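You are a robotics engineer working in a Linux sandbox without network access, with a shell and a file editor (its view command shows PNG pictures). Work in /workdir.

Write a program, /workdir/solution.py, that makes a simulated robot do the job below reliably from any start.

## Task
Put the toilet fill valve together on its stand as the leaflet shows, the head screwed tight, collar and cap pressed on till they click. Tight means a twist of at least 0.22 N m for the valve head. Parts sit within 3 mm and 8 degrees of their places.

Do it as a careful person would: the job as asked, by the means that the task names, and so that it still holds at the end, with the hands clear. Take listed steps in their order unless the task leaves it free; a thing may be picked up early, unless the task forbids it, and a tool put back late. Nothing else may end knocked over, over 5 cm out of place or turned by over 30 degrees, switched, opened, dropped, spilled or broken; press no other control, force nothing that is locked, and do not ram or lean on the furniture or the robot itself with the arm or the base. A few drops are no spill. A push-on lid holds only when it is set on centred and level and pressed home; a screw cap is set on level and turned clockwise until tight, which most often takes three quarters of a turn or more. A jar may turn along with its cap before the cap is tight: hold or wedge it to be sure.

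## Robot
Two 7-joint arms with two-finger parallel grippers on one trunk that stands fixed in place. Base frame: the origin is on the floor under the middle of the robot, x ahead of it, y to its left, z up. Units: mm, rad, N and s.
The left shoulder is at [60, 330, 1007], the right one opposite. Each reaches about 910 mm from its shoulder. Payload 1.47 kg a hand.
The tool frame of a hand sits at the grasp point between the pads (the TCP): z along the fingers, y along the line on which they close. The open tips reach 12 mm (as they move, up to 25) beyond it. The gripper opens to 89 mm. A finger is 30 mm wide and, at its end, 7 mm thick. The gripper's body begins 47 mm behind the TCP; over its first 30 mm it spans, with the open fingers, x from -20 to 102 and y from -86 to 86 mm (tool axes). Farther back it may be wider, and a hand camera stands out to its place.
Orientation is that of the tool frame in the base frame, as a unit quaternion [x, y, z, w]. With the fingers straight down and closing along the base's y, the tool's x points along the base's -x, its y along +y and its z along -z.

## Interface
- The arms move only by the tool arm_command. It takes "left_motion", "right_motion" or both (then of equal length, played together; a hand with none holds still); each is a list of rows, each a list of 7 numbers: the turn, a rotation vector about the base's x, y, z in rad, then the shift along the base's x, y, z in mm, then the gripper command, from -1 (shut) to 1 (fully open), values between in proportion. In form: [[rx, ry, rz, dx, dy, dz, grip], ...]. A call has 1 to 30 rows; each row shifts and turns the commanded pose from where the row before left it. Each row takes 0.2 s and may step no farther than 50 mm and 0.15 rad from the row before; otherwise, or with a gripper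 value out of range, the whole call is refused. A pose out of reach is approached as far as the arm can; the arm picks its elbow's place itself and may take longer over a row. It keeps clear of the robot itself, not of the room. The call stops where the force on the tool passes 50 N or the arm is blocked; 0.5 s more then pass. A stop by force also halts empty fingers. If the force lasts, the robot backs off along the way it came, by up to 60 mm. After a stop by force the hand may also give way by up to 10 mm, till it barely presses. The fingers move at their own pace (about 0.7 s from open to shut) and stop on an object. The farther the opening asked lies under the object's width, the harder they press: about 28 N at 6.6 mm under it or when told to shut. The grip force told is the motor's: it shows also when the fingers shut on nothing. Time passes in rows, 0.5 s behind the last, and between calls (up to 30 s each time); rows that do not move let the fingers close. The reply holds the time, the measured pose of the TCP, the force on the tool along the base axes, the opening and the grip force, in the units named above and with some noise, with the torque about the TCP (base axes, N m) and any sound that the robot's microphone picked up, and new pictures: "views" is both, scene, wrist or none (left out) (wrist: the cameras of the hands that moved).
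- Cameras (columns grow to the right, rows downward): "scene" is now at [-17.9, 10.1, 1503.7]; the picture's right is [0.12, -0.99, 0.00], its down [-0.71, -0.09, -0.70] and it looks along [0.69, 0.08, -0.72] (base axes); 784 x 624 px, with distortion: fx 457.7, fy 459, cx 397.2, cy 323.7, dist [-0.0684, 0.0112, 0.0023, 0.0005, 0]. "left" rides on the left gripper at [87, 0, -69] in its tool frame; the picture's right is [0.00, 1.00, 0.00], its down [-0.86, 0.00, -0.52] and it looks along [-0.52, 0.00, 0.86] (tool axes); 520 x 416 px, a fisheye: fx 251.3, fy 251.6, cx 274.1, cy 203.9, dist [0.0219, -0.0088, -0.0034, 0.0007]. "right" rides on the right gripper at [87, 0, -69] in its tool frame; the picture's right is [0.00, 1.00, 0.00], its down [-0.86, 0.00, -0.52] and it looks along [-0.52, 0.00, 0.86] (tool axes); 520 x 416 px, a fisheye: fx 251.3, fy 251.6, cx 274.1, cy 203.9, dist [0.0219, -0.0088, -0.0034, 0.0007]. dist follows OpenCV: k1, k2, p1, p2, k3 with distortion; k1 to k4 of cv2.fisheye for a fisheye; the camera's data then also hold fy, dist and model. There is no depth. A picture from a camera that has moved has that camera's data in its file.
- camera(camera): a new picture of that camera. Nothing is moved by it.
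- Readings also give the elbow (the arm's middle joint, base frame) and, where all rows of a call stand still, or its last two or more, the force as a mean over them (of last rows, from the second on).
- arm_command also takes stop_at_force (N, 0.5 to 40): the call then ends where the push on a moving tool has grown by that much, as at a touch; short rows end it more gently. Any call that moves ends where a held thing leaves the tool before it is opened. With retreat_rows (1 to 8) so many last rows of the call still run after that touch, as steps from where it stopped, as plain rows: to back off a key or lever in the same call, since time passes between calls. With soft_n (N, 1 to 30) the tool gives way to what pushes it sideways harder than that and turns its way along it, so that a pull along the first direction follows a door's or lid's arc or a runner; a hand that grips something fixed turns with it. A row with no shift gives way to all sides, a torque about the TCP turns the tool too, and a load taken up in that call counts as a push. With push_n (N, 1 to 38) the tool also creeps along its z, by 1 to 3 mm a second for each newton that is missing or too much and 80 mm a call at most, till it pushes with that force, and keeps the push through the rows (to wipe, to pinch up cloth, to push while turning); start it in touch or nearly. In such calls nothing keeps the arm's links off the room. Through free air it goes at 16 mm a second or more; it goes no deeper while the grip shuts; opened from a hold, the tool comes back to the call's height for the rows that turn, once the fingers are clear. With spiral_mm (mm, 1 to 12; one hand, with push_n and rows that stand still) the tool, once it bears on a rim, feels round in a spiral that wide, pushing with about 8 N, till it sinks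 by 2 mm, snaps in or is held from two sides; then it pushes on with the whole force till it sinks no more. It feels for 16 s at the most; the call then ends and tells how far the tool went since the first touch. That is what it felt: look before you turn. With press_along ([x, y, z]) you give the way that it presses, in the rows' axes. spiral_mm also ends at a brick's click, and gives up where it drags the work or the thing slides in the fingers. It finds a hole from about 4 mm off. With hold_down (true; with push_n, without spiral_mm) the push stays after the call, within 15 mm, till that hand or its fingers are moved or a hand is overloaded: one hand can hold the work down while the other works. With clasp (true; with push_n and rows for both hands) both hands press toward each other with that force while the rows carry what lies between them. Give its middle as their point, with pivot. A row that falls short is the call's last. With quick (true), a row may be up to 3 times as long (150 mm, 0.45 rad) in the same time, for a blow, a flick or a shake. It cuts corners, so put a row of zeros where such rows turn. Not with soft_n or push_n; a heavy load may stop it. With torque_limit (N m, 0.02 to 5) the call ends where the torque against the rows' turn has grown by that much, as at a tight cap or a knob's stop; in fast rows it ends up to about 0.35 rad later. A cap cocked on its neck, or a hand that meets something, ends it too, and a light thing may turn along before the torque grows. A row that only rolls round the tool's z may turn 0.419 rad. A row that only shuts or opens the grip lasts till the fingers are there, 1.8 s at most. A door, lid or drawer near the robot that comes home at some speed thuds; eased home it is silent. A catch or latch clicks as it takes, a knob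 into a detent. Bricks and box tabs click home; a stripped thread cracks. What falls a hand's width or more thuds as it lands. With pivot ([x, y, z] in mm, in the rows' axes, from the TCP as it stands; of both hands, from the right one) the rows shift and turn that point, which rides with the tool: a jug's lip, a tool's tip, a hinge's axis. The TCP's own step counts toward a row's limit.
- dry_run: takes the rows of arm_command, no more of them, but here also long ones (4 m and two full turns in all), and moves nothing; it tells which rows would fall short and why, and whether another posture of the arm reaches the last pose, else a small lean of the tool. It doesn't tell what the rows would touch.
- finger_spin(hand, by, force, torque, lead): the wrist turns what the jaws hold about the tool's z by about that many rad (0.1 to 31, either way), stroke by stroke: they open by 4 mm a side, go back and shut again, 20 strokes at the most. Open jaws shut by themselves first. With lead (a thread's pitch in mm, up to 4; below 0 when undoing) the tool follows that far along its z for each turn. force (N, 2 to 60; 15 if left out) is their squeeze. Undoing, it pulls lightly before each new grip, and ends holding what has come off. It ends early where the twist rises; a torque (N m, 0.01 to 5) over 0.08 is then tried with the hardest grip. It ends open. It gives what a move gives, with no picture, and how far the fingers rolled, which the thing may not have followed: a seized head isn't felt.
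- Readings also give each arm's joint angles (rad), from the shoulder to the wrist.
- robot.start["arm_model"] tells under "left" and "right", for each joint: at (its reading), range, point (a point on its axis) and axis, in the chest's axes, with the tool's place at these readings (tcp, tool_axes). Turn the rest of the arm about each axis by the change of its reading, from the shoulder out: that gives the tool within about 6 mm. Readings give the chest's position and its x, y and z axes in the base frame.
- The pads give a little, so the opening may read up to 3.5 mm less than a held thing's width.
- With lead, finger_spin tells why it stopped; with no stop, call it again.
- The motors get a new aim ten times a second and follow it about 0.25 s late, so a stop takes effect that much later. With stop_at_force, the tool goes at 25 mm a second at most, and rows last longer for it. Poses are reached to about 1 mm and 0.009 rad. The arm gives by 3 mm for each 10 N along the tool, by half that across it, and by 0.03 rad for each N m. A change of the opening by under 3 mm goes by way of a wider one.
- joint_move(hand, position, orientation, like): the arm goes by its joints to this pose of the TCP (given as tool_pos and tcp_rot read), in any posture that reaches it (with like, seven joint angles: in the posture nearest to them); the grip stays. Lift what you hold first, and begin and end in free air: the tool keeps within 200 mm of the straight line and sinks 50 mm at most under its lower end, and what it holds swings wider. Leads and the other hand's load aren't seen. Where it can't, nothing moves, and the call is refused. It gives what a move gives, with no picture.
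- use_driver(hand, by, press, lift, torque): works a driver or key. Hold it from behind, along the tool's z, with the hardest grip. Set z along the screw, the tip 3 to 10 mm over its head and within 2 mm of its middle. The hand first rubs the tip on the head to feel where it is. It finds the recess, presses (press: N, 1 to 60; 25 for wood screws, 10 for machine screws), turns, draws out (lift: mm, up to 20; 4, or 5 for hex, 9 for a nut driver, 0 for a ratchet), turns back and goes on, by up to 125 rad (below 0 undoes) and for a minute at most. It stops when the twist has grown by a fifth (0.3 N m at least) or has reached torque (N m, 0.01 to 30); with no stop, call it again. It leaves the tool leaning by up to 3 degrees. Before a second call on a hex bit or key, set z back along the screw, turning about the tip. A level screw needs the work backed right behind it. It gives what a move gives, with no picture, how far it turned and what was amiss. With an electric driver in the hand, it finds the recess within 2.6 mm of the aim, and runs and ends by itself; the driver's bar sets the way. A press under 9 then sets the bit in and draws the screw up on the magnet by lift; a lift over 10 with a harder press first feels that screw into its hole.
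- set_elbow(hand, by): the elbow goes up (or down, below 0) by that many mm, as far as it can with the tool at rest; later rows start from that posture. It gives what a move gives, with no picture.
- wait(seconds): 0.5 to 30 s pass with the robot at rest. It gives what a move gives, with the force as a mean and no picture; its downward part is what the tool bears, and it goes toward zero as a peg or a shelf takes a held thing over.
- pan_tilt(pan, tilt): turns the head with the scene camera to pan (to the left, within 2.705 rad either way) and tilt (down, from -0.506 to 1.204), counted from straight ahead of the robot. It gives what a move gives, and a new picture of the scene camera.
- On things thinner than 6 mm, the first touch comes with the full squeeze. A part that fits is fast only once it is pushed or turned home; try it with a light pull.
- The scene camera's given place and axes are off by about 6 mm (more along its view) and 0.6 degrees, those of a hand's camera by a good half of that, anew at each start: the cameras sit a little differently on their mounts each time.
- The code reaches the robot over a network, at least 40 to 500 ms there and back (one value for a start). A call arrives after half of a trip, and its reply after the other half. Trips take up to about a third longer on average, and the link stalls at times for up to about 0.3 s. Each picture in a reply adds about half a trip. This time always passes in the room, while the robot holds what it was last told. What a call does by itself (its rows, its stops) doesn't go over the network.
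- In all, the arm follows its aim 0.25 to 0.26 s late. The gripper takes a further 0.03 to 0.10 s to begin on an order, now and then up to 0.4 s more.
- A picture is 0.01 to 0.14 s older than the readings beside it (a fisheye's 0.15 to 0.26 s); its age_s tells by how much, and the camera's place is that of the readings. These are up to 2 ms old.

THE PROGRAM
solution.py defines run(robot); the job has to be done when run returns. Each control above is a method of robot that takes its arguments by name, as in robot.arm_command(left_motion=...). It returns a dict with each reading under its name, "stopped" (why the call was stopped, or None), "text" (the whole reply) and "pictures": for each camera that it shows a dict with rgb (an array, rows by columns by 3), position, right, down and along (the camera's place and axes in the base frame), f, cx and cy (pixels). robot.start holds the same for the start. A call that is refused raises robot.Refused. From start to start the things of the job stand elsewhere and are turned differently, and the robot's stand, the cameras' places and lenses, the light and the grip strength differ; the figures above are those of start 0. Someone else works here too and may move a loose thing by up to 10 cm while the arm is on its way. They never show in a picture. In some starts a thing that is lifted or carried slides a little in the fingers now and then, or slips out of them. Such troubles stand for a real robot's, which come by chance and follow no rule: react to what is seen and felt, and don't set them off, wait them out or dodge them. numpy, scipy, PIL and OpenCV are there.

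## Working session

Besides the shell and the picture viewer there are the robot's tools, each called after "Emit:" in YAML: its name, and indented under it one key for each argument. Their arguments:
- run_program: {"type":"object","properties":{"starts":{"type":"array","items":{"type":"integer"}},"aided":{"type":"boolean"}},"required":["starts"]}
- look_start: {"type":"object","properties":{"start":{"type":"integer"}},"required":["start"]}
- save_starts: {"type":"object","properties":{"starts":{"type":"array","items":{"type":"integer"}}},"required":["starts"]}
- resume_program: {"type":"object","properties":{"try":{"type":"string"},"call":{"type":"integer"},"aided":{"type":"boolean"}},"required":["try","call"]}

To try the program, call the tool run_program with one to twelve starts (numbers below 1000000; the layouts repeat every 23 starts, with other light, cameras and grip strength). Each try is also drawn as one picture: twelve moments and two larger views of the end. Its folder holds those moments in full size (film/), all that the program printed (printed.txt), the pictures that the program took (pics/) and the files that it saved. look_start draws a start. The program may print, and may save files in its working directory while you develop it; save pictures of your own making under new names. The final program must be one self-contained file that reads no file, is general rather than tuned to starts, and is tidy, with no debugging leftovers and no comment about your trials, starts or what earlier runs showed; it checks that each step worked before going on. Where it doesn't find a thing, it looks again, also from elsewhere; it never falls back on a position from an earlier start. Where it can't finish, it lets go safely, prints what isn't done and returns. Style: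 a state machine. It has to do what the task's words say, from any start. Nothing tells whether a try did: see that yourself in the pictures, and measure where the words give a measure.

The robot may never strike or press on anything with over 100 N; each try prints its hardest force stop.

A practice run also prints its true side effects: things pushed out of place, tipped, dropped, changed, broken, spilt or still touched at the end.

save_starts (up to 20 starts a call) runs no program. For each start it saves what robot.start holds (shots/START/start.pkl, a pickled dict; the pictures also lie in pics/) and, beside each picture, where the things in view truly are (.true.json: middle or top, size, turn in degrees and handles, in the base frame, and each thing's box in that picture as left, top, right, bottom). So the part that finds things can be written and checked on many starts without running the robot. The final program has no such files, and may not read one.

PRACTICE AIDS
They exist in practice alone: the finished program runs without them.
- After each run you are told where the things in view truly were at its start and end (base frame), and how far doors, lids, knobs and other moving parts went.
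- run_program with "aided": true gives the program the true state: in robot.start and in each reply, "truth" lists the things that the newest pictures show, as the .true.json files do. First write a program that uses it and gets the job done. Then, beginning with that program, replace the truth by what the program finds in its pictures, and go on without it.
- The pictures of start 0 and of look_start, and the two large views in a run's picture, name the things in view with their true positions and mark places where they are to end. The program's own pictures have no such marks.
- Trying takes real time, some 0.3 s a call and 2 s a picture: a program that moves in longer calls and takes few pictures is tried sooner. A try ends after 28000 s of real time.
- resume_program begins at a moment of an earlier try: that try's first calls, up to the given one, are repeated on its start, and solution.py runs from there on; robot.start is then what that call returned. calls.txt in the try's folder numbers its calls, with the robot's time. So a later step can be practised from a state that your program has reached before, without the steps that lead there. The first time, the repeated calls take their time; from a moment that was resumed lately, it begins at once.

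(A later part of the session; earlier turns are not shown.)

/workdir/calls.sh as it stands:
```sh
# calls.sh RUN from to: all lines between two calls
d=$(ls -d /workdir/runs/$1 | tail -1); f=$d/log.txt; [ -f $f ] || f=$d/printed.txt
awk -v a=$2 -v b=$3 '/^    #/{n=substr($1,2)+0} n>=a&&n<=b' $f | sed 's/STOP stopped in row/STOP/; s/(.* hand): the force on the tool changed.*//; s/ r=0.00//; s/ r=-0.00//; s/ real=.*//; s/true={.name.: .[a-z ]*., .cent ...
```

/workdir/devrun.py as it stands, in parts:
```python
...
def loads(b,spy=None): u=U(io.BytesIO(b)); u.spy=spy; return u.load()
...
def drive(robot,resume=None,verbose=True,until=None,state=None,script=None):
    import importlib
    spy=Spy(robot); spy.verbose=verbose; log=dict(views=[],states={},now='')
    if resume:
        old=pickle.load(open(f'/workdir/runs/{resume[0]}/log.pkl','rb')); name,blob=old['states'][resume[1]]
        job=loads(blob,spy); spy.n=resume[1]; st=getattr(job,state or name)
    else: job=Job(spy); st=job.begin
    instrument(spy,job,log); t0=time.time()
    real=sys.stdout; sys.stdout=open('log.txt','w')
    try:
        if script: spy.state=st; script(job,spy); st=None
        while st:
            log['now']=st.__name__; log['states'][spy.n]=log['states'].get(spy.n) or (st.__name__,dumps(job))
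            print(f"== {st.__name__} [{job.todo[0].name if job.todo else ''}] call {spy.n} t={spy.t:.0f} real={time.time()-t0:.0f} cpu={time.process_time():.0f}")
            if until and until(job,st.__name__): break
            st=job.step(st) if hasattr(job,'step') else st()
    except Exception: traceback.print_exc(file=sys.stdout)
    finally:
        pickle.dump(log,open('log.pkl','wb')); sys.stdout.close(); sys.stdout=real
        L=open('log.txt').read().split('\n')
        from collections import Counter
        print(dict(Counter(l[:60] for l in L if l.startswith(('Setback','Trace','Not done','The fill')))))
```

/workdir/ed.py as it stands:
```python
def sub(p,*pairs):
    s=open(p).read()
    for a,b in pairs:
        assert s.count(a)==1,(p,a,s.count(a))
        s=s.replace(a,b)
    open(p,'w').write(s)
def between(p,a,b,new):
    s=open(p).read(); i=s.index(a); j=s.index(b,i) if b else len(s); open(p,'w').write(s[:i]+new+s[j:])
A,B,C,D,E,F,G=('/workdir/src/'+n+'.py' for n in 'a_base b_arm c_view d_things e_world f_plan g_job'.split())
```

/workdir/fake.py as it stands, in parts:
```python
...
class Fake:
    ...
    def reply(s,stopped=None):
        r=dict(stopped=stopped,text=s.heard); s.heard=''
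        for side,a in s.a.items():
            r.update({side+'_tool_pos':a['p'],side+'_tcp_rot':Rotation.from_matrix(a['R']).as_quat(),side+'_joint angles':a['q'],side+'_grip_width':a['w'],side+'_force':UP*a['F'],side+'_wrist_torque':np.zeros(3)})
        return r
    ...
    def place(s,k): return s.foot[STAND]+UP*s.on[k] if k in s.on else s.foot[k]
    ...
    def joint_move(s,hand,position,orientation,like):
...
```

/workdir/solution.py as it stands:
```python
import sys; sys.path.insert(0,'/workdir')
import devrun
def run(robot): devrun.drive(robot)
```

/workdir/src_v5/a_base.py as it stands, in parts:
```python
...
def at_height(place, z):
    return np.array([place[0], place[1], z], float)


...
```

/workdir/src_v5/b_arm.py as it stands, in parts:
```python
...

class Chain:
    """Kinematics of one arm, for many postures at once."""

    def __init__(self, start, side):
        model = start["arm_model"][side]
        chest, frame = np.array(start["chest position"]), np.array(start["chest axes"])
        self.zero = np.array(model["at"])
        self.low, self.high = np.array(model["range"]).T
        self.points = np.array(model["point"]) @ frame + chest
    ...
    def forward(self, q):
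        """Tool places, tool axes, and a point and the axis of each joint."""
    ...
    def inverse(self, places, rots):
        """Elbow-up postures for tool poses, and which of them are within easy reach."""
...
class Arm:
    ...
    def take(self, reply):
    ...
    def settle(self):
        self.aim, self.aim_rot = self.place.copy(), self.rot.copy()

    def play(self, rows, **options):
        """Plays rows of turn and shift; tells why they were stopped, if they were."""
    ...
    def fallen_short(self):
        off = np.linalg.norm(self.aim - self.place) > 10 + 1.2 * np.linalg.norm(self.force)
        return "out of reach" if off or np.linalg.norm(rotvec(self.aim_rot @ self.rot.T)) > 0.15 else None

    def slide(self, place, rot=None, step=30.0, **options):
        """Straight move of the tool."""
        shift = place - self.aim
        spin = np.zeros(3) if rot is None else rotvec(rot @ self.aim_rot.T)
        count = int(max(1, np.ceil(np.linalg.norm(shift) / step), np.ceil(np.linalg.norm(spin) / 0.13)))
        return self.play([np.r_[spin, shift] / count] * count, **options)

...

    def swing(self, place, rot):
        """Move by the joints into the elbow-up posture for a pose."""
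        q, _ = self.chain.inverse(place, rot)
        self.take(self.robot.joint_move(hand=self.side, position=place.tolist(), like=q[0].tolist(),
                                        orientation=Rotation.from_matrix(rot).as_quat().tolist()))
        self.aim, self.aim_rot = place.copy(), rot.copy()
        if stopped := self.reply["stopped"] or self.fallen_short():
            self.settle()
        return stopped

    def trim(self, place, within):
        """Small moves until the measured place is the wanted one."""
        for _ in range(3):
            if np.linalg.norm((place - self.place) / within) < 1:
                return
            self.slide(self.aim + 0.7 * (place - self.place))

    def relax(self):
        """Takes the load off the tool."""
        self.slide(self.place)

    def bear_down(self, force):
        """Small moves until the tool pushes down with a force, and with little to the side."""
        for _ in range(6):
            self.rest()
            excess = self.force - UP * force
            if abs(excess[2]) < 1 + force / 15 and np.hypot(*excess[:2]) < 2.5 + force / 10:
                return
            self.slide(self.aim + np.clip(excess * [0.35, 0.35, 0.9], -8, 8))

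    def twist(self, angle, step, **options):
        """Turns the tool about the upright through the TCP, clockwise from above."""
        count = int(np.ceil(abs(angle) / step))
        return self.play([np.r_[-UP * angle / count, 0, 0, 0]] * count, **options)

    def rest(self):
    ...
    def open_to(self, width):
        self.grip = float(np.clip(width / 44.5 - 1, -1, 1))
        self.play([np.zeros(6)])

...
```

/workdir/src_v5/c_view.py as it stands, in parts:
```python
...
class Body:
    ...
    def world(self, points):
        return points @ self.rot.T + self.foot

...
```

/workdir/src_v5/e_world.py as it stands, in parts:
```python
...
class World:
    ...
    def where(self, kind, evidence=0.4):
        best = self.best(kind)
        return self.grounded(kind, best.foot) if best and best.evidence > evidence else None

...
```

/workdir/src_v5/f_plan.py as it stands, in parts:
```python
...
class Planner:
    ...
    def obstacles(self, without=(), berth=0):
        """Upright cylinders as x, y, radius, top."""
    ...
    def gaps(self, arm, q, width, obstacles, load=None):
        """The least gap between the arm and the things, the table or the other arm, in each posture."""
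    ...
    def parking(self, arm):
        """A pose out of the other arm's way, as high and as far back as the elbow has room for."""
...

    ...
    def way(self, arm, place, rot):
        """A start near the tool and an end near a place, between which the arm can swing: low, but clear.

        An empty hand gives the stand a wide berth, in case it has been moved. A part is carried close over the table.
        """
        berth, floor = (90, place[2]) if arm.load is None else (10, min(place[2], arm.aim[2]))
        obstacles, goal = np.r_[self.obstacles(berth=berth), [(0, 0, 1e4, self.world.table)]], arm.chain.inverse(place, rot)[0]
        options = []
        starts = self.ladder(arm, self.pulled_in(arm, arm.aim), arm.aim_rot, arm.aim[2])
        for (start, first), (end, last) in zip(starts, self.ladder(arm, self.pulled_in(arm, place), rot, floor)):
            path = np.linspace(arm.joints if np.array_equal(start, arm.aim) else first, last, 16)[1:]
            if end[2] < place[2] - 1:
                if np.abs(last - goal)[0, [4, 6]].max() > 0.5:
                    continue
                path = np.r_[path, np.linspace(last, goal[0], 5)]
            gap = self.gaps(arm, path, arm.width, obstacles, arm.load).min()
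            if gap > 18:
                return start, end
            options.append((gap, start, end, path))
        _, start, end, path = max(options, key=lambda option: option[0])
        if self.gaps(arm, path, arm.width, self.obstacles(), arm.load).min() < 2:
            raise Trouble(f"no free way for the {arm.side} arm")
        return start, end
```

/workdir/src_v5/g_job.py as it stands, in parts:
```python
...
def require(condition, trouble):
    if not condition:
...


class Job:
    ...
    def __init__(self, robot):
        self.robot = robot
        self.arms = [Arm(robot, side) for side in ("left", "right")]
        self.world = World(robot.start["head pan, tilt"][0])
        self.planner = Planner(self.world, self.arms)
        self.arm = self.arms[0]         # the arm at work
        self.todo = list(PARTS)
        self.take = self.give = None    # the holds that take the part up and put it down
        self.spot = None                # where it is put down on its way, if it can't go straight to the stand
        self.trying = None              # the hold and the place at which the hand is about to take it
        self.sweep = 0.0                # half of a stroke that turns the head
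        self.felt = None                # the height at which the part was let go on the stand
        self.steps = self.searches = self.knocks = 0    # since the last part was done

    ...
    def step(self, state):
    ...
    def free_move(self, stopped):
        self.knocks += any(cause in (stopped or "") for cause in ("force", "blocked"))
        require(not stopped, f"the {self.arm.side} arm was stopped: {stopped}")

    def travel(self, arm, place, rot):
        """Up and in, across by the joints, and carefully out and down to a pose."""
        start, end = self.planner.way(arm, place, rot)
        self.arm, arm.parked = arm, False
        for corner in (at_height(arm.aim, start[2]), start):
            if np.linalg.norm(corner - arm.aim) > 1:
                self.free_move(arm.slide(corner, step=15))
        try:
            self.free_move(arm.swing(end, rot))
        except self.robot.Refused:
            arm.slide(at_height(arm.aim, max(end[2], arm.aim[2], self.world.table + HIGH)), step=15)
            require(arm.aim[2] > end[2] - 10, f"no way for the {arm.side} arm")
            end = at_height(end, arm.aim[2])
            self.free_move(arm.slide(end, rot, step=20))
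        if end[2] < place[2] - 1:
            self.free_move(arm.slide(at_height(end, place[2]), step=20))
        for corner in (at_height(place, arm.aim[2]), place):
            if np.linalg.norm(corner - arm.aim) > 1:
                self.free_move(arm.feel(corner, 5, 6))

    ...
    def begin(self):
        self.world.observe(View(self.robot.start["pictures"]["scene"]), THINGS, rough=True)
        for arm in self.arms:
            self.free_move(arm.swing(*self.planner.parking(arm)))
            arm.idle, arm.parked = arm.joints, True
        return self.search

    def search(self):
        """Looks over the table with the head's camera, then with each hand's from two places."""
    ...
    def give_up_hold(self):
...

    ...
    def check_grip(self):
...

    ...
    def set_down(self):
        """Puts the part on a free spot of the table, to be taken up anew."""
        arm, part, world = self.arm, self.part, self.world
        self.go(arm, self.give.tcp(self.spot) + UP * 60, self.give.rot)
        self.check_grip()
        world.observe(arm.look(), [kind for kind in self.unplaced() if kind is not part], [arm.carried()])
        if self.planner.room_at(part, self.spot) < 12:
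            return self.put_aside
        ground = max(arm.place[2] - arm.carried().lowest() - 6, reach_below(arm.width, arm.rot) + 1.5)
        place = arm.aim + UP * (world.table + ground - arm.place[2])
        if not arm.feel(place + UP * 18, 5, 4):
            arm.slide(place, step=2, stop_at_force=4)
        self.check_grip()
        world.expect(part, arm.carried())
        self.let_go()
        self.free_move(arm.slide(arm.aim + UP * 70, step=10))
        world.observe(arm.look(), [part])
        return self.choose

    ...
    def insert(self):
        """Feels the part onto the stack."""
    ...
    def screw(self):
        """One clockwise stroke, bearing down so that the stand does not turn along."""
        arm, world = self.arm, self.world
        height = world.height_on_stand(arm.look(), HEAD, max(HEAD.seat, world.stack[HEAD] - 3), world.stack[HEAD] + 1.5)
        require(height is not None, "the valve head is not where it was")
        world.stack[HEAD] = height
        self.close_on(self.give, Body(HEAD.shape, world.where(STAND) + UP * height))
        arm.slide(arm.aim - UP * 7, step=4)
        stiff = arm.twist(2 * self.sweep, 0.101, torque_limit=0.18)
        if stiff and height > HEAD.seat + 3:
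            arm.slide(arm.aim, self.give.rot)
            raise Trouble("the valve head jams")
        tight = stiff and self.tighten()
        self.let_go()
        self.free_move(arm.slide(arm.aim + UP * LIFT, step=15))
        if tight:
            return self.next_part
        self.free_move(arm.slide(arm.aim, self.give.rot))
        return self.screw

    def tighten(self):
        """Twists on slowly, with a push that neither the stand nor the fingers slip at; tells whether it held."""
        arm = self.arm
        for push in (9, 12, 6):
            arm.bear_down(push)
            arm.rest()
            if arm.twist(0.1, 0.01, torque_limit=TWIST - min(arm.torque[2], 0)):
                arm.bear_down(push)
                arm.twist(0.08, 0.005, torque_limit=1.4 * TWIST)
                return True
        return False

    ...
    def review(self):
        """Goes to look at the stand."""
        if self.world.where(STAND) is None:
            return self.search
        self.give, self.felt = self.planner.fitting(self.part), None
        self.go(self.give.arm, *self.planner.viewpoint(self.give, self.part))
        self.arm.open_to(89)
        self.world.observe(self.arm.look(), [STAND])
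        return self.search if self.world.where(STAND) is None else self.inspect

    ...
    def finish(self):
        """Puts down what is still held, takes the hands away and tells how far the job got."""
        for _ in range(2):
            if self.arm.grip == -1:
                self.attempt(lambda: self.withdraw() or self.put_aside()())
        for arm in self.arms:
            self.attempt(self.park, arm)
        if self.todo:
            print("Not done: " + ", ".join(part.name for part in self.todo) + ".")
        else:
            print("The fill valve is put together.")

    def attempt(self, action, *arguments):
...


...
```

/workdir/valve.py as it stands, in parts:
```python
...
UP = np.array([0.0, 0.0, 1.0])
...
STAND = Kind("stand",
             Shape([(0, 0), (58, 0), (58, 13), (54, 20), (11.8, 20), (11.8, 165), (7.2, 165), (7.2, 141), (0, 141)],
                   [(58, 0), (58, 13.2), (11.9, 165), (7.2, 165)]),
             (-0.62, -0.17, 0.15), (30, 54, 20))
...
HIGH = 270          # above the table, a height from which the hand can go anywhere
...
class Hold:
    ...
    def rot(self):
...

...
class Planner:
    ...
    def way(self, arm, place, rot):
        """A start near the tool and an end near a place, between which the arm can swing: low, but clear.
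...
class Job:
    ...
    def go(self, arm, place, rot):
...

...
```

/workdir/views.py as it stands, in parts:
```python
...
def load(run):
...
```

```bash
cd /workdir; a=$(grep -B30 'does not go on' runs/037_start58/log.txt | grep '^== insert' | sed 's/.*call \([0-9]*\).*/\1/'); sh calls.sh 037_start58 $((a-16)) $((a+60)) 200 | grep -v 'locate.*err=\[.*[0-9][0-9]\.'
```

```text
 #219 424 r a d=[0. 0. 0.] p=[594.7, -9.4, 939.7] F=[0.04, -0.25, -0.05] Tz=0.0 w=88.8 
 #220 426 r w d=[0 0 0] p=[594.6, -9.4, 939.6] F=[0.06, 0.05, 0.22] Tz=0.02 w=88.8 
 observe stand:1.5/0 head*:2.0/1 seal:2.0/1 cap:2.0/1 holder:2.0/1
 plan valve head right tilt=1.1 az=0.54->0.28 cost=-0.8+0.0 spot=None
== grasp [valve head] call 221 t=426
 #222 429 r a d=[ 1.1 -1.8 0. ] p=[595.0, -11.6, 939.7] F=[0.1, -0.3, 0.6] Tz=-0.03 w=88.8 
 #223 430 r a d=[0. 0. 0.] p=[595.9, -11.9, 939.6] F=[0.13, -0.18, -0.04] Tz=-0.01 w=60.0 
 #224 437 r a d=[ 0. 0. -130.1] p=[595.5, -10.0, 810.4] F=[-0.1, 0.0, 0.1] Tz=0.0 w=60.0 5 
 #225 438 r w d=[0 0 0] p=[595.4, -10.0, 810.0] F=[-0.42, 0.1, 0.05] Tz=0.03 w=60.0 
 observe head*:2.0/0
 #227 440 r a d=[0.4 0. 0. ] p=[596.0, -11.1, 810.1] F=[0.6, -0.3, 0.6] Tz=0.04 w=60.0 
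 #228 443 r a d=[ 0. 0. -37.] p=[595.8, -10.6, 771.8] F=[0.5, -0.4, 0.5] Tz=0.0 w=60.0 4 
 #229 444 r a d=[-0.1 -0.2 -0.6] p=[595.7, -10.6, 771.1] F=[-0.2, 0.0, 0.6] Tz=0.02 w=60.0 
 #230 446 r a d=[0. 0. 0.] p=[595.4, -10.5, 771.0] F=[-0.18, 0.21, 0.56] Tz=0.0 w=45.9 
 #231 447 r a d=[ 0. 0. 50.] p=[594.9, -10.8, 821.4] F=[-0.2, 0.0, -0.9] Tz=0.0 w=45.9 
== offer [valve head] call 231 t=447
 #232 450 r j d=[0 0 0] p=[581.8, -98.4, 821.4] F=[0.2, 1.7, -0.7] Tz=0.01 w=45.9 [0.421, 0.672, -0.005, 2.424, -0.009, -1.058, 0.007]
 #233 453 r a d=[ 0. 0. 134.6] p=[579.7, -98.6, 955.2] F=[0.9, -0.3, -0.7] Tz=0.0 w=45.9 
 #234 454 r w d=[0 0 0] p=[579.7, -98.5, 955.3] F=[-0.16, 0.36, -0.36] Tz=0.01 w=45.9 
 fit_held shift=[0.17 0.2 0.61] lean=0.3 support=0.68 err=[-0.3 0.1 -0.1] tilt=0
 locate shift=[ 0.46 -0.38 0. ] support=0.70 err=[ 0.5 -0.1 -0.5] tilt=0
== insert [valve head] call 235 t=454
 #236 457 r a d=[ 78.6 -57.7 0. ] r=-0.13 p=[659.8, -157.3, 955.1] F=[0.4, -0.1, 0.0] Tz=0.0 w=45.9 
 #237 459 r a d=[ 0.2 -0. -16.2] p=[660.0, -157.5, 939.1] F=[1.0, 0.3, 0.1] Tz=-0.01 w=45.9 5 
 #238 461 r a d=[ 0. 0. -9.] p=[661.0, -156.8, 934.8] F=[-0.5, 0.9, 0.1] Tz=0.05 w=45.9 4 STOP 6 
 #239 463 r a d=[ 1.2 -0.1 -4. ] p=[661.0, -156.8, 934.7] F=[-3.0, -0.8, 4.8] Tz=0.0 w=45.9 
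 #240 464 r a d=[-2.4 1.2 0. ] p=[660.9, -156.8, 934.7] F=[3.5, -0.1, 3.8] Tz=0.01 w=45.9 
 #241 466 r a d=[ 0.6 -3. 0. ] p=[660.9, -156.9, 934.7] F=[1.1, 1.7, 5.5] Tz=-0.01 w=45.9 
 #242 468 r a d=[2.9 1.4 0. ] p=[661.0, -156.9, 934.7] F=[-5.0, 0.5, 5.4] Tz=-0.01 w=45.9 
 #243 469 r a d=[-1.4 3. 0. ] p=[661.0, -156.7, 934.7] F=[-5.0, -3.6, 5.4] Tz=-0.03 w=45.9 
 #244 471 r a d=[-3.3 -0.8 0. ] p=[660.9, -156.7, 934.7] F=[1.4, -2.2, 4.7] Tz=-0.05 w=45.9 
 #245 472 r a d=[-0.2 -3.4 0. ] p=[660.5, -156.9, 934.7] F=[4.9, 2.9, 2.9] Tz=0.0 w=45.9 
 #246 474 r a d=[ 3.1 -1.5 0. ] p=[660.9, -156.8, 934.6] F=[0.9, 3.7, 4.9] Tz=-0.01 w=45.9 
 #247 476 r a d=[2.8 2. 0. ] p=[661.4, -156.8, 934.8] F=[-6.9, -0.4, 6.2] Tz=0.01 w=45.9 
 #248 478 r a d=[-0.3 3.4 0. ] p=[662.2, -155.6, 934.9] F=[-6.7, -3.0, 7.1] Tz=-0.01 w=45.9 
 #249 479 r a d=[-3.1 1.7 0. ] p=[660.7, -156.2, 934.4] F=[-1.7, -3.5, 5.4] Tz=-0.01 w=45.9 
 #250 481 r a d=[-3.2 -1.5 0. ] p=[660.4, -156.2, 934.4] F=[5.6, -1.8, 3.9] Tz=0.01 w=45.9 
 #251 482 r a d=[-0.8 -3.4 0. ] p=[659.1, -156.4, 934.6] F=[7.1, 1.4, 3.6] Tz=0.0 w=45.9 
 #252 484 r a d=[ 2. -2.9 0. ] p=[659.6, -156.7, 934.5] F=[3.2, 4.8, 3.9] Tz=0.05 w=45.9 
 #253 486 r a d=[ 3.5 -0.5 0. ] p=[660.0, -156.1, 934.2] F=[-3.0, 3.6, 3.5] Tz=0.06 w=45.9 
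Setback: the valve head does not go on.
== recover [valve head] call 253 t=486
 #254 487 r w d=[0 0 0] p=[660.0, -156.1, 934.2] F=[-2.94, 3.8, 3.91] Tz=0.05 w=45.9 
 #255 488 r a d=[ 0. 0. 20.] p=[660.8, -162.7, 951.0] F=[0.1, -0.5, -1.1] Tz=-0.01 w=45.9 
== put_aside [valve head] call 255 t=488
== set_down [valve head] call 255 t=488
 #256 490 r a d=[ 0. 0. 24.8] p=[659.4, -160.4, 976.1] F=[1.2, 0.7, -1.2] Tz=0.04 w=45.9 
 #257 491 r j d=[0 0 0] p=[654.4, -9.3, 978.4] F=[0.2, 0.5, -0.9] Tz=0.0 w=45.9 [0.476, 0.389, 0.028, 2.135, 0.03, -0.48, -0.03]
 #258 498 r a d=[ 0. 0. -148.6] p=[654.5, -12.3, 828.0] F=[-0.2, -0.3, -1.6] Tz=-0.02 w=45.9 6 
 #259 500 r w d=[0 0 0] p=[654.3, -12.2, 828.3] F=[-0.13, 0.18, -0.48] Tz=0.01 w=45.9 
 [truth] moved valve stand [670.0, -154.0, 822.0] -> [668.0, -160.0, 822.0] tilt 0
 [truth] moved cone washer [671.0, -154.0, 767.0] -> [668.0, -160.0, 767.0] tilt 0
 [truth] moved lock collar [670.0, -154.0, 783.0] -> [668.0, -160.0, 783.0] tilt 0
 observe stand:1.5/6 seal:2.0/1 cap:2.0/1 holder:2.0/1
 #261 504 r a d=[ 0. 0. -45.7] p=[655.3, -10.2, 782.5] F=[0.1, -0.4, -0.5] Tz=0.01 w=45.9 4 
 #262 506 r a d=[ 0. 0. -18.] p=[654.5, -10.4, 777.0] F=[0.3, -0.1, 0.2] Tz=-0.01 w=45.9 4 STOP 6 
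 #263 507 r a d=[0. 0. 0.] p=[654.5, -10.4, 777.0] F=[-0.09, 0.06, 0.24] Tz=-0.01 w=45.9 
 #264 508 r a d=[0. 0. 0.] p=[654.5, -10.4, 777.0] F=[-0.01, -0.04, -0.04] Tz=-0.06 w=59.6 
 #265 510 r a d=[ 0. 0. 70.] p=[654.4, -11.0, 847.0] F=[0.0, 0.7, 0.9] Tz=0.02 w=59.6 
 #266 512 r w d=[0 0 0] p=[654.5, -10.9, 847.0] F=[-0.17, -0.01, -0.31] Tz=0.0 w=59.6 
 observe head*:2.0/1
== choose [valve head] call 267 t=512
 plan valve head right tilt=1.1 az=0.49->0.28 cost=-0.8+0.0 spot=None
== approach [valve head] call 267 t=512
 #268 522 r a d=[ 0. 0. 132.] p=[655.1, -8.8, 981.1] F=[0.6, 0.6, 0.0] Tz=0.0 w=59.6 
 #269 523 r j d=[0 0 0] p=[653.5, -10.5, 978.8] F=[0.4, -0.4, -0.6] Tz=0.0 w=59.6 [0.471, 0.389, 0.038, 2.142, 0.044, -0.49, -0.045]
 #270 526 r a d=[ 0. 0. -40.] p=[653.0, -11.3, 939.5] F=[0.7, 0.1, 0.7] Tz=0.0 w=59.6 6 
 #271 527 r a d=[0. 0. 0.] p=[652.9, -11.1, 939.5] F=[-0.27, 0.18, 0.03] Tz=0.02 w=88.8 
 #272 528 r w d=[0 0 0] p=[653.0, -11.1, 939.5] F=[0.2, -0.21, -0.08] Tz=0.03 w=88.8 
 observe stand:1.5/6 head*:2.0/1 seal:2.0/1 cap:2.0/1 holder:2.0/1
 plan valve head right tilt=1.1 az=0.49->0.28 cost=-0.8+0.0 spot=None
== grasp [valve head] call 273 t=528
 #274 538 r a d=[-0.4 -0.2 0. ] p=[652.4, -11.9, 939.5] F=[0.3, 0.3, -0.1] Tz=0.01 w=88.8 
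 #275 539 r a d=[0. 0. 0.] p=[652.5, -11.9, 939.6] F=[0.0, 0.15, 0.22] Tz=0.03 w=59.6 
 #276 545 r a d=[ 0. 0. -130.1] p=[651.6, -9.7, 809.7] F=[-0.6, -0.3, 0.0] Tz=-0.01 w=59.6 5 
 #277 547 r w d=[0 0 0] p=[651.7, -9.7, 810.1] F=[0.11, 0.23, 0.0] Tz=-0.05 w=59.6 
 observe head*:2.0/0
 #279 554 r a d=[ 0.7 -0.2 0. ] p=[652.8, -10.1, 809.8] F=[-0.2, 0.6, -0.1] Tz=0.0 w=59.6 
 #280 557 r a d=[ 0. 0. -37.] p=[654.1, -10.8, 771.8] F=[0.5, 0.6, 0.0] Tz=0.03 w=59.6 4 
 #281 558 r a d=[-0.6 -0.1 -0.6] p=[653.3, -10.8, 771.9] F=[-0.3, -0.1, 0.5] Tz=0.02 w=59.6 
 #282 559 r a d=[-0. -0.1 -0.7] p=[652.9, -11.6, 770.8] F=[0.7, 0.4, -1.3] Tz=-0.01 w=59.6 
 #283 561 r a d=[0. 0. 0.] p=[653.0, -11.6, 771.1] F=[-0.07, -0.04, -0.01] Tz=0.0 w=46.1 
 #284 563 r a d=[ 0. 0. 50.] p=[652.4, -10.4, 820.2] F=[0.7, 0.7, -0.1] Tz=0.0 w=46.1 
== offer [valve head] call 284 t=563
 #285 564 r a d=[0. 0. 8.5] p=[650.9, -10.2, 828.4] F=[-0.3, -0.8, -0.1] Tz=0.01 w=46.1 
 #286 566 r j d=[0 0 0] p=[582.1, -100.3, 829.0] F=[0.7, 0.0, -0.6] Tz=0.0 w=46.1 [0.422, 0.641, -0.014, 2.438, -0.012, -1.037, 0.01]
 #287 568 r a d=[ 0. 0. 126.9] p=[582.8, -100.4, 956.9] F=[-0.1, -0.3, -0.1] Tz=0.0 w=46.1 
 #288 569 r w d=[0 0 0] p=[583.1, -100.4, 956.9] F=[0.03, 0.03, -0.11] Tz=0.03 w=46.1 
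 fit_held shift=[0.65 0.46 0.46] lean=0.2 support=0.69 err=[ 0. -0.4 -0.8] tilt=0
 locate shift=[-2.01 -6.67 0. ] support=0.63 err=[ 0.5 -0.8 -0.5] tilt=0
 #290 571 r w d=[0 0 0] p=[583.1, -100.4, 957.0] F=[0.13, -0.14, -0.3] Tz=0.05 w=46.1 
 fit_held shift=[0.63 0.44 0.44] lean=0.2 support=0.69 err=[-0. -0.4 -0.7] tilt=0
 locate shift=[-0.03 0.05 0. ] support=0.65 err=[ 0.4 -0.7 -0.5] tilt=0
== insert [valve head] call 291 t=571
 #292 574 r a d=[ 75. -64.3 0. ] r=-0.13 p=[657.9, -164.8, 955.6] F=[-0.1, -0.2, -0.9] Tz=-0.02 w=46.1 
 #293 576 r a d=[ -0.9 0.6 -16.4] p=[656.8, -164.3, 938.9] F=[-0.4, -0.1, -0.5] Tz=0.0 w=46.1 5 
 #294 578 r a d=[ 0. 0. -9.] p=[656.9, -163.5, 930.7] F=[-1.7, 0.0, 0.0] Tz=0.01 w=46.1 4 
== lower [valve head] call 294 t=578
 #295 580 r a d=[ 0. 0. -9.] p=[656.4, -163.5, 928.9] F=[0.3, 1.2, 0.1] Tz=0.0 w=46.1 4 STOP 4 
== release [valve head] call 295 t=580
```

```bash
cd /workdir; cat > spir.py <<'E'
import re,glob,sys
for f in sorted(glob.glob('runs/0[23]*/log.txt')):
    L=open(f).read().split('\n'); i=0
    for i,l in enumerate(L):
        if l.startswith('== insert'):
            j=i+1
            while j<len(L) and not L[j].startswith('=='): j+=1
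            seg=L[i+1:j]; k=[n for n,x in enumerate(seg) if re.search(r'-9\. *\]',x)]
            if not k: continue
            rest=[x for x in seg[k[0]+1:] if x.startswith('    #')]
            if rest:
                P=[re.search(r'p=\[(.*?)\]',x).group(1).split(',') for x in [seg[k[0]]]+rest]
                F=[re.search(r'F=\[(.*?)\]',x).group(1).split(',') for x in rest]
                print(f[5:-8],l.split('call')[0][10:],len(rest),'moved',[round(float(P[-1][a])-float(P[0][a]),1) for a in range(3)],'Fmax',max(round((float(x[0])**2+float(x[1])**2)**.5,1) for x in F),'FAIL' if any('Setback' in x for x in seg) else '')
E
python3 spir.py | tail -70; grep -c '^== insert' runs/0[23]*/log.txt | awk -F: '{s+=$2} END{print s}'
```

```text
028_start12 [valve head]  3 moved [0.3, -0.1, -3.5] Fmax 3.3 
028_start14 [cone washer]  3 moved [-1.0, 1.1, -3.8] Fmax 6.3 
028_start14 [lock collar]  2 moved [0.4, 0.2, -3.1] Fmax 2.8 
028_start14 [valve head]  4 moved [-1.2, -0.6, -3.9] Fmax 4.9 
028_start14 [valve cap]  2 moved [-0.2, -0.1, -3.6] Fmax 3.0 
032_start10  4 moved [-1.1, -1.6, -4.4] Fmax 4.7 
034_start10 [valve seal]  2 moved [-0.1, 0.1, -3.4] Fmax 2.1 
034_start14 [valve cap]  2 moved [-0.2, -0.2, -3.6] Fmax 3.1 
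034_start17 [valve head]  2 moved [-0.5, -0.9, -6.3] Fmax 3.3 
037_start50 [cone washer]  2 moved [0.7, -2.0, -4.1] Fmax 0.8 
037_start50 [inlet filter]  2 moved [0.0, -0.5, -3.1] Fmax 1.6 
037_start52 [valve head]  2 moved [0.1, -0.3, -3.7] Fmax 2.0 
037_start55 [float cup]  6 moved [1.3, 1.6, -3.3] Fmax 3.9 
037_start55 [inlet filter]  2 moved [0.5, -0.4, -7.0] Fmax 1.8 
037_start55 [valve seal]  2 moved [0.5, -0.3, -3.1] Fmax 2.9 
037_start58 [valve head]  15 moved [-1.0, 0.7, -0.6] Fmax 7.3 FAIL
037_start61 [cone washer]  2 moved [0.0, -0.2, -4.7] Fmax 2.2 
037_start61 [inlet filter]  2 moved [-0.5, -0.1, -2.4] Fmax 1.5 
037_start64 [cone washer]  2 moved [0.4, -0.3, -4.2] Fmax 3.7 
037_start64 [valve head]  3 moved [-0.2, 0.5, -3.3] Fmax 4.1 
037_start64 [valve cap]  2 moved [-0.1, -0.1, -3.9] Fmax 3.2 
037_start65 [inlet filter]  9 moved [0.6, -0.6, -4.4] Fmax 4.8 
037_start65 [valve head]  2 moved [-0.2, 0.0, -3.4] Fmax 4.1 
037_start67 [valve head]  4 moved [-1.9, -2.8, -3.0] Fmax 2.1 
037_start68 [cone washer]  2 moved [2.9, -0.2, -4.3] Fmax 2.4 
037_start68 [valve seal]  2 moved [0.4, -0.2, -3.4] Fmax 2.1 
130
```

```bash
cd /workdir; export OMP_NUM_THREADS=1; cat > t.py <<'E'
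from ed import *
between(B,'    def swing(self, place, rot):','    def trim(','''    def swing(self, place, rot):
        """Move by the joints into the elbow-up posture for a pose, and back if something is in the way."""
        before = self.place, self.rot, self.joints
        stopped = self.bend(place, rot, self.chain.inverse(place, rot)[0][0])
        if knocked(stopped):
            self.bend(*before)
        return stopped

    def bend(self, place, rot, posture, halvings=2):
        """Move by the joints into a posture; in two halves if the whole is refused."""
        try:
            self.take(self.robot.joint_move(hand=self.side, position=place.tolist(), like=posture.tolist(),
                                            orientation=Rotation.from_matrix(rot).as_quat().tolist()))
        except self.robot.Refused:
            if not halvings:
                raise
            middle = (self.joints + posture) / 2
            tcp, tool, _, _ = self.chain.forward(middle[None])
            return self.bend(tcp[0], tool[0], middle, halvings - 1) or self.bend(place, rot, posture, halvings - 1)
        self.aim, self.aim_rot = place.copy(), rot.copy()
        if stopped := self.reply["stopped"] or self.fallen_short():
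            self.settle()
        return stopped

    def raise_elbow(self):
        """Brings an elbow that sticks out to the side up over the arm, away from any wall."""
        self.take(self.robot.set_elbow(hand=self.side, by=100))
        self.settle()

''')
sub(B,('''class Chain:''','''def knocked(stopped):
    """Whether a move ended because the arm met something."""
    return any(cause in (stopped or "") for cause in ("force", "blocked"))


class Chain:'''),
('''    def twist(self, angle, step, **options):
        """Turns the tool about the upright through the TCP, clockwise from above."""
        count = int(np.ceil(abs(angle) / step))
        return self.play([np.r_[-UP * angle / count, 0, 0, 0]] * count, **options)
''','''    def twist(self, angle, step, give=0.0, **options):
        """Turns the tool about the upright through the TCP, clockwise from above; it gives by some mm for each N from the side."""
        count = int(np.ceil(abs(angle) / step))
        return self.play([np.r_[-UP * angle, give * self.force[:2], 0] / count] * count, **options)
'''))
sub(G,('''        self.knocks += any(cause in (stopped or "") for cause in ("force", "blocked"))
''','''        self.knocks += knocked(stopped)
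'''),
('''        try:
            self.free_move(arm.swing(end, rot))
        except self.robot.Refused:
            arm.slide(at_height(arm.aim, max(end[2], arm.aim[2], self.world.table + HIGH)), step=15)
            require(arm.aim[2] > end[2] - 10, f"no way for the {arm.side} arm")
            end = at_height(end, arm.aim[2])
            self.free_move(arm.slide(end, rot, step=20))
''','''        self.free_move(arm.swing(end, rot))
'''),
('''        for arm in self.arms:
            self.free_move(arm.swing(*self.planner.parking(arm)))
''','''        for arm in self.arms:
            self.arm = arm
            arm.raise_elbow()
            self.free_move(arm.swing(*self.planner.parking(arm)))
'''),
('''        self.go(arm, self.give.tcp(self.spot) + UP * 60, self.give.rot)
        self.check_grip()
''','''        self.trying = self.give, self.spot
        self.go(arm, self.give.tcp(self.spot) + UP * 60, self.give.rot)
        self.trying = None
        self.check_grip()
'''),
('''the hand is about to take it''','''the hand is about to take it or leave it'''),
('''        stiff = arm.twist(2 * self.sweep, 0.101, torque_limit=0.18)
''','''        pieces = int(np.ceil(2 * self.sweep / 0.61))
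        stiff = any(arm.twist(2 * self.sweep / pieces, 0.101, 0.35, torque_limit=0.18) or arm.torque[2] > 0.15 for _ in range(pieces))
'''),
('''"""One clockwise stroke, bearing down so that the stand does not turn along."""''','''"""One clockwise stroke, bearing down and giving way sideways so that the stand stays where it is."""'''),
('''        arm.rest()
        arm.settle()
        if arm.load''','''        arm.rest()
        arm.relax()
        if arm.load'''),
('''        if self.world.where(STAND) is None:
            return self.search
        self.give, self.felt''','''        if self.world.where(STAND) is None or not any(arm.calibrated for arm in self.arms):
            return self.search
        self.give, self.felt'''),
('''        for _ in range(2):
            if self.arm.grip == -1:
''','''        for _ in range(5):
            if self.arm.grip == -1:
                self.give_up_hold()
'''))
sub(F,('''        if self.gaps(arm, path, arm.width, self.obstacles(), arm.load).min() < 2:
''','''        now, *ahead = self.gaps(arm, np.r_[[arm.joints], path], arm.width, self.obstacles(), arm.load)
        if min(ahead) < min(now - 3, 2):
'''))
E
python3 t.py && sh build.sh; cat build.sh; cat > exp_ref.py <<'E'
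"""replays the refused swings in free air"""
import sys; sys.path.insert(0,'/workdir')
import devrun,glob,pickle,re
from devrun import *
def run(robot):
    me=robot.start['head pan, tilt'][0]
    def script(job,spy):
        job.step(job.begin)
        for d in glob.glob('/workdir/runs/03[57]_*'):
            n=int(d.split('start')[1])
            if not os.path.exists(f'/workdir/shots/{n}/start.pkl'): 
                log=pickle.load(open(d+'/log.pkl','rb'))
                if 0 not in log['states'] or abs(loads(log['states'][0][1]).world.ahead-me)>1e-6: continue
            elif pickle.load(open(f'/workdir/shots/{n}/start.pkl','rb'))['head pan, tilt'][0]!=me: continue
            log=pickle.load(open(d+'/log.pkl','rb')); cur=None; todo=[]
            for l in open(d+'/log.txt'):
                if l.startswith('== '): cur=(l.split()[1],int(re.search(r'call (\d+)',l).group(1)))
                if 'REFUSED' in l: todo.append(cur)
            for name,call in todo:
                old=loads(log['states'][call][1],spy); a=old.arm; arm=job.arms[old.arms.index(a)]
                try:
                    goal=(old.give.tcp(old.spot)+UP*60,old.give.rot) if name=='set_down' else old.planner.parking(a)
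                    s,e=old.planner.way(a,*goal)
                except Exception as ex: print('skip',name,call,repr(ex)); continue
                print('#### case',d,name,call,a.side,s,e,a.joints,a.chain.inverse(e,goal[1])[0])
                job.world=job.planner.world=old.world
                try:
                    arm.open_to(40)
                    job.go(arm,s,a.aim_rot)
                    print('## from',arm.joints); print('## result',arm.swing(e,goal[1]))
                except (Trouble,robot.Refused) as ex: print('## FAILED',ex)
                job.attempt(job.park,arm)
    devrun.drive(robot,script=script)
E
echo 'import sys; sys.path.insert(0,"/workdir")
from exp_ref import run' > solution.py
```

```text
cat /workdir/src/[a-z]_*.py > /workdir/valve.py
```

Emit:
run_program:
  starts: [57,80,55,65,5,9]
  aided: true

```text
start 57: the program ran to its end; ended at 13 s after 4 calls; force stops 0; side effects: none; picture: runs/039_start57/film.png
truly, at the start (base frame, mm): valve stand middle [671.0, -56.0, 822.0], turned -91.0 degrees; cone washer middle [656.0, 290.0, 747.0], turned 123.0 degrees; float cup middle [679.0, 80.0, 765.0], turned 131.0 degrees; inlet filter middle [635.0, -194.0, 755.0], turned 24.0 degrees; valve seal middle [771.0, -107.0, 749.0], turned 142.0 degrees; lock collar middle [612.0, 192.0, 748.0], turned -93.0 degrees; valve head middle [556.0, -7.0, 757.0], turned -171.0 degrees; valve cap middle [734.0, -349.0, 754.0], turned 104.0 degrees; filter holder middle [608.0, -213.0, 748.0], turned -72.0 degrees
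truly, at the end (base frame, mm): valve stand middle [671.0, -56.0, 822.0], turned -91.0 degrees; cone washer middle [656.0, 290.0, 747.0], turned 123.0 degrees; float cup middle [679.0, 80.0, 765.0], turned 131.0 degrees; inlet filter middle [635.0, -194.0, 755.0], turned 24.0 degrees; valve seal middle [771.0, -107.0, 749.0], turned 142.0 degrees; lock collar middle [612.0, 192.0, 748.0], turned -93.0 degrees; valve head middle [556.0, -7.0, 757.0], turned -171.0 degrees; valve cap middle [734.0, -349.0, 754.0], turned 104.0 degrees
{}

start 80: the program ran to its end; ended at 13 s after 4 calls; force stops 0; side effects: none; picture: runs/039_start80/film.png
truly, at the start (base frame, mm): valve stand middle [671.0, -56.0, 822.0], turned -91.0 degrees; cone washer middle [656.0, 290.0, 747.0], turned 123.0 degrees; float cup middle [679.0, 80.0, 765.0], turned 131.0 degrees; inlet filter middle [635.0, -194.0, 755.0], turned 24.0 degrees; valve seal middle [771.0, -107.0, 749.0], turned 142.0 degrees; lock collar middle [612.0, 192.0, 748.0], turned -93.0 degrees; valve head middle [556.0, -7.0, 757.0], turned -171.0 degrees; valve cap middle [734.0, -349.0, 754.0], turned 104.0 degrees; filter holder middle [608.0, -213.0, 748.0], turned -72.0 degrees
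truly, at the end (base frame, mm): valve stand middle [671.0, -56.0, 822.0], turned -91.0 degrees; cone washer middle [656.0, 290.0, 747.0], turned 123.0 degrees; float cup middle [679.0, 80.0, 765.0], turned 131.0 degrees; inlet filter middle [635.0, -194.0, 755.0], turned 24.0 degrees; valve seal middle [771.0, -107.0, 749.0], turned 142.0 degrees; lock collar middle [612.0, 192.0, 748.0], turned -93.0 degrees; valve head middle [556.0, -7.0, 757.0], turned -171.0 degrees; valve cap middle [734.0, -349.0, 754.0], turned 104.0 degrees
{}

start 55: the program ran to its end; ended at 21 s after 8 calls; force stops 0; side effects: none; picture: runs/039_start55/film.png
truly, at the start (base frame, mm): valve stand middle [713.0, 64.0, 822.0], turned -180.0 degrees; cone washer middle [603.0, 94.0, 747.0], turned 19.0 degrees; float cup middle [654.0, 186.0, 765.0], turned -108.0 degrees; inlet filter middle [546.0, -171.0, 755.0], turned -117.0 degrees; valve seal middle [719.0, -169.0, 749.0], turned -162.0 degrees; lock collar middle [573.0, 234.0, 748.0], turned -146.0 degrees; valve head middle [730.0, -58.0, 757.0], turned 28.0 degrees; valve cap middle [632.0, -186.0, 754.0], turned -63.0 degrees; filter holder middle [595.0, -65.0, 748.0], turned -90.0 degrees
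truly, at the end (base frame, mm): valve stand middle [713.0, 64.0, 822.0], turned -180.0 degrees; cone washer middle [603.0, 94.0, 747.0], turned 19.0 degrees; float cup middle [654.0, 186.0, 765.0], turned -108.0 degrees; inlet filter middle [546.0, -171.0, 755.0], turned -117.0 degrees; valve seal middle [719.0, -169.0, 749.0], turned -162.0 degrees; lock collar middle [573.0, 234.0, 748.0], turned -146.0 degrees; valve head middle [730.0, -58.0, 757.0], turned 28.0 degrees; valve cap middle [632.0, -186.0, 754.0], turned -63.0 degrees
{}

start 65: the program ran to its end; ended at 21 s after 9 calls; force stops 0; side effects: none; picture: runs/039_start65/film.png
truly, at the start (base frame, mm): valve stand middle [571.0, -443.0, 822.0], turned -137.0 degrees; cone washer middle [649.0, -324.0, 747.0], turned 120.0 degrees; float cup middle [743.0, -241.0, 765.0], turned 59.0 degrees; inlet filter middle [292.0, -553.0, 755.0], turned 107.0 degrees; valve seal middle [527.0, -303.0, 749.0], turned 33.0 degrees; lock collar middle [678.0, -146.0, 748.0], turned -99.0 degrees; valve head middle [436.0, -535.0, 757.0], turned -177.0 degrees; valve cap middle [443.0, -665.0, 754.0], turned -125.0 degrees; filter holder middle [410.0, -431.0, 748.0], turned -135.0 degrees
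truly, at the end (base frame, mm): valve stand middle [571.0, -443.0, 822.0], turned -137.0 degrees; cone washer middle [649.0, -324.0, 747.0], turned 120.0 degrees; float cup middle [743.0, -241.0, 765.0], turned 59.0 degrees; inlet filter middle [292.0, -553.0, 755.0], turned 107.0 degrees; valve seal middle [527.0, -303.0, 749.0], turned 33.0 degrees; lock collar middle [678.0, -146.0, 748.0], turned -99.0 degrees; valve head middle [436.0, -535.0, 757.0], turned -177.0 degrees; valve cap middle [443.0, -665.0, 754.0], turned -125.0 degrees
{}

start 5: the program ran to its end; ended at 53 s after 21 calls; force stops 0; side effects: none; picture: runs/039_start5/film.png
truly, at the start (base frame, mm): valve stand middle [662.0, -14.0, 822.0], turned -175.0 degrees; cone washer middle [633.0, 304.0, 747.0], turned 98.0 degrees; float cup middle [658.0, 145.0, 765.0], turned 167.0 degrees; inlet filter middle [754.0, -69.0, 755.0], turned -120.0 degrees; valve seal middle [698.0, -122.0, 749.0], turned 92.0 degrees; lock collar middle [560.0, -14.0, 748.0], turned -95.0 degrees; valve head middle [697.0, -271.0, 757.0], turned 5.0 degrees; valve cap middle [637.0, -189.0, 754.0], turned -151.0 degrees; filter holder middle [595.0, -115.0, 748.0], turned -90.0 degrees
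truly, at the end (base frame, mm): valve stand middle [662.0, -14.0, 822.0], turned -175.0 degrees; cone washer middle [633.0, 304.0, 747.0], turned 98.0 degrees; float cup middle [658.0, 145.0, 765.0], turned 167.0 degrees; inlet filter middle [754.0, -69.0, 755.0], turned -120.0 degrees; valve seal middle [698.0, -122.0, 749.0], turned 92.0 degrees; lock collar middle [560.0, -14.0, 748.0], turned -95.0 degrees; valve head middle [697.0, -271.0, 757.0], turned 5.0 degrees; valve cap middle [637.0, -189.0, 754.0], turned -151.0 degrees
{}

start 9: the program ran to its end; ended at 39 s after 14 calls; force stops 0; side effects: none; picture: runs/039_start9/film.png
truly, at the start (base frame, mm): valve stand middle [713.0, 64.0, 822.0], turned -180.0 degrees; cone washer middle [603.0, 94.0, 747.0], turned 19.0 degrees; float cup middle [654.0, 186.0, 765.0], turned -108.0 degrees; inlet filter middle [546.0, -171.0, 755.0], turned -117.0 degrees; valve seal middle [719.0, -169.0, 749.0], turned -162.0 degrees; lock collar middle [573.0, 234.0, 748.0], turned -146.0 degrees; valve head middle [730.0, -58.0, 757.0], turned 28.0 degrees; valve cap middle [632.0, -186.0, 754.0], turned -63.0 degrees; filter holder middle [595.0, -65.0, 748.0], turned -90.0 degrees
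truly, at the end (base frame, mm): valve stand middle [713.0, 64.0, 822.0], turned -180.0 degrees; cone washer middle [603.0, 94.0, 747.0], turned 19.0 degrees; float cup middle [654.0, 186.0, 765.0], turned -108.0 degrees; inlet filter middle [546.0, -171.0, 755.0], turned -117.0 degrees; valve seal middle [719.0, -169.0, 749.0], turned -162.0 degrees; lock collar middle [573.0, 234.0, 748.0], turned -146.0 degrees; valve head middle [730.0, -58.0, 757.0], turned 28.0 degrees; valve cap middle [632.0, -186.0, 754.0], turned -63.0 degrees
{}
```

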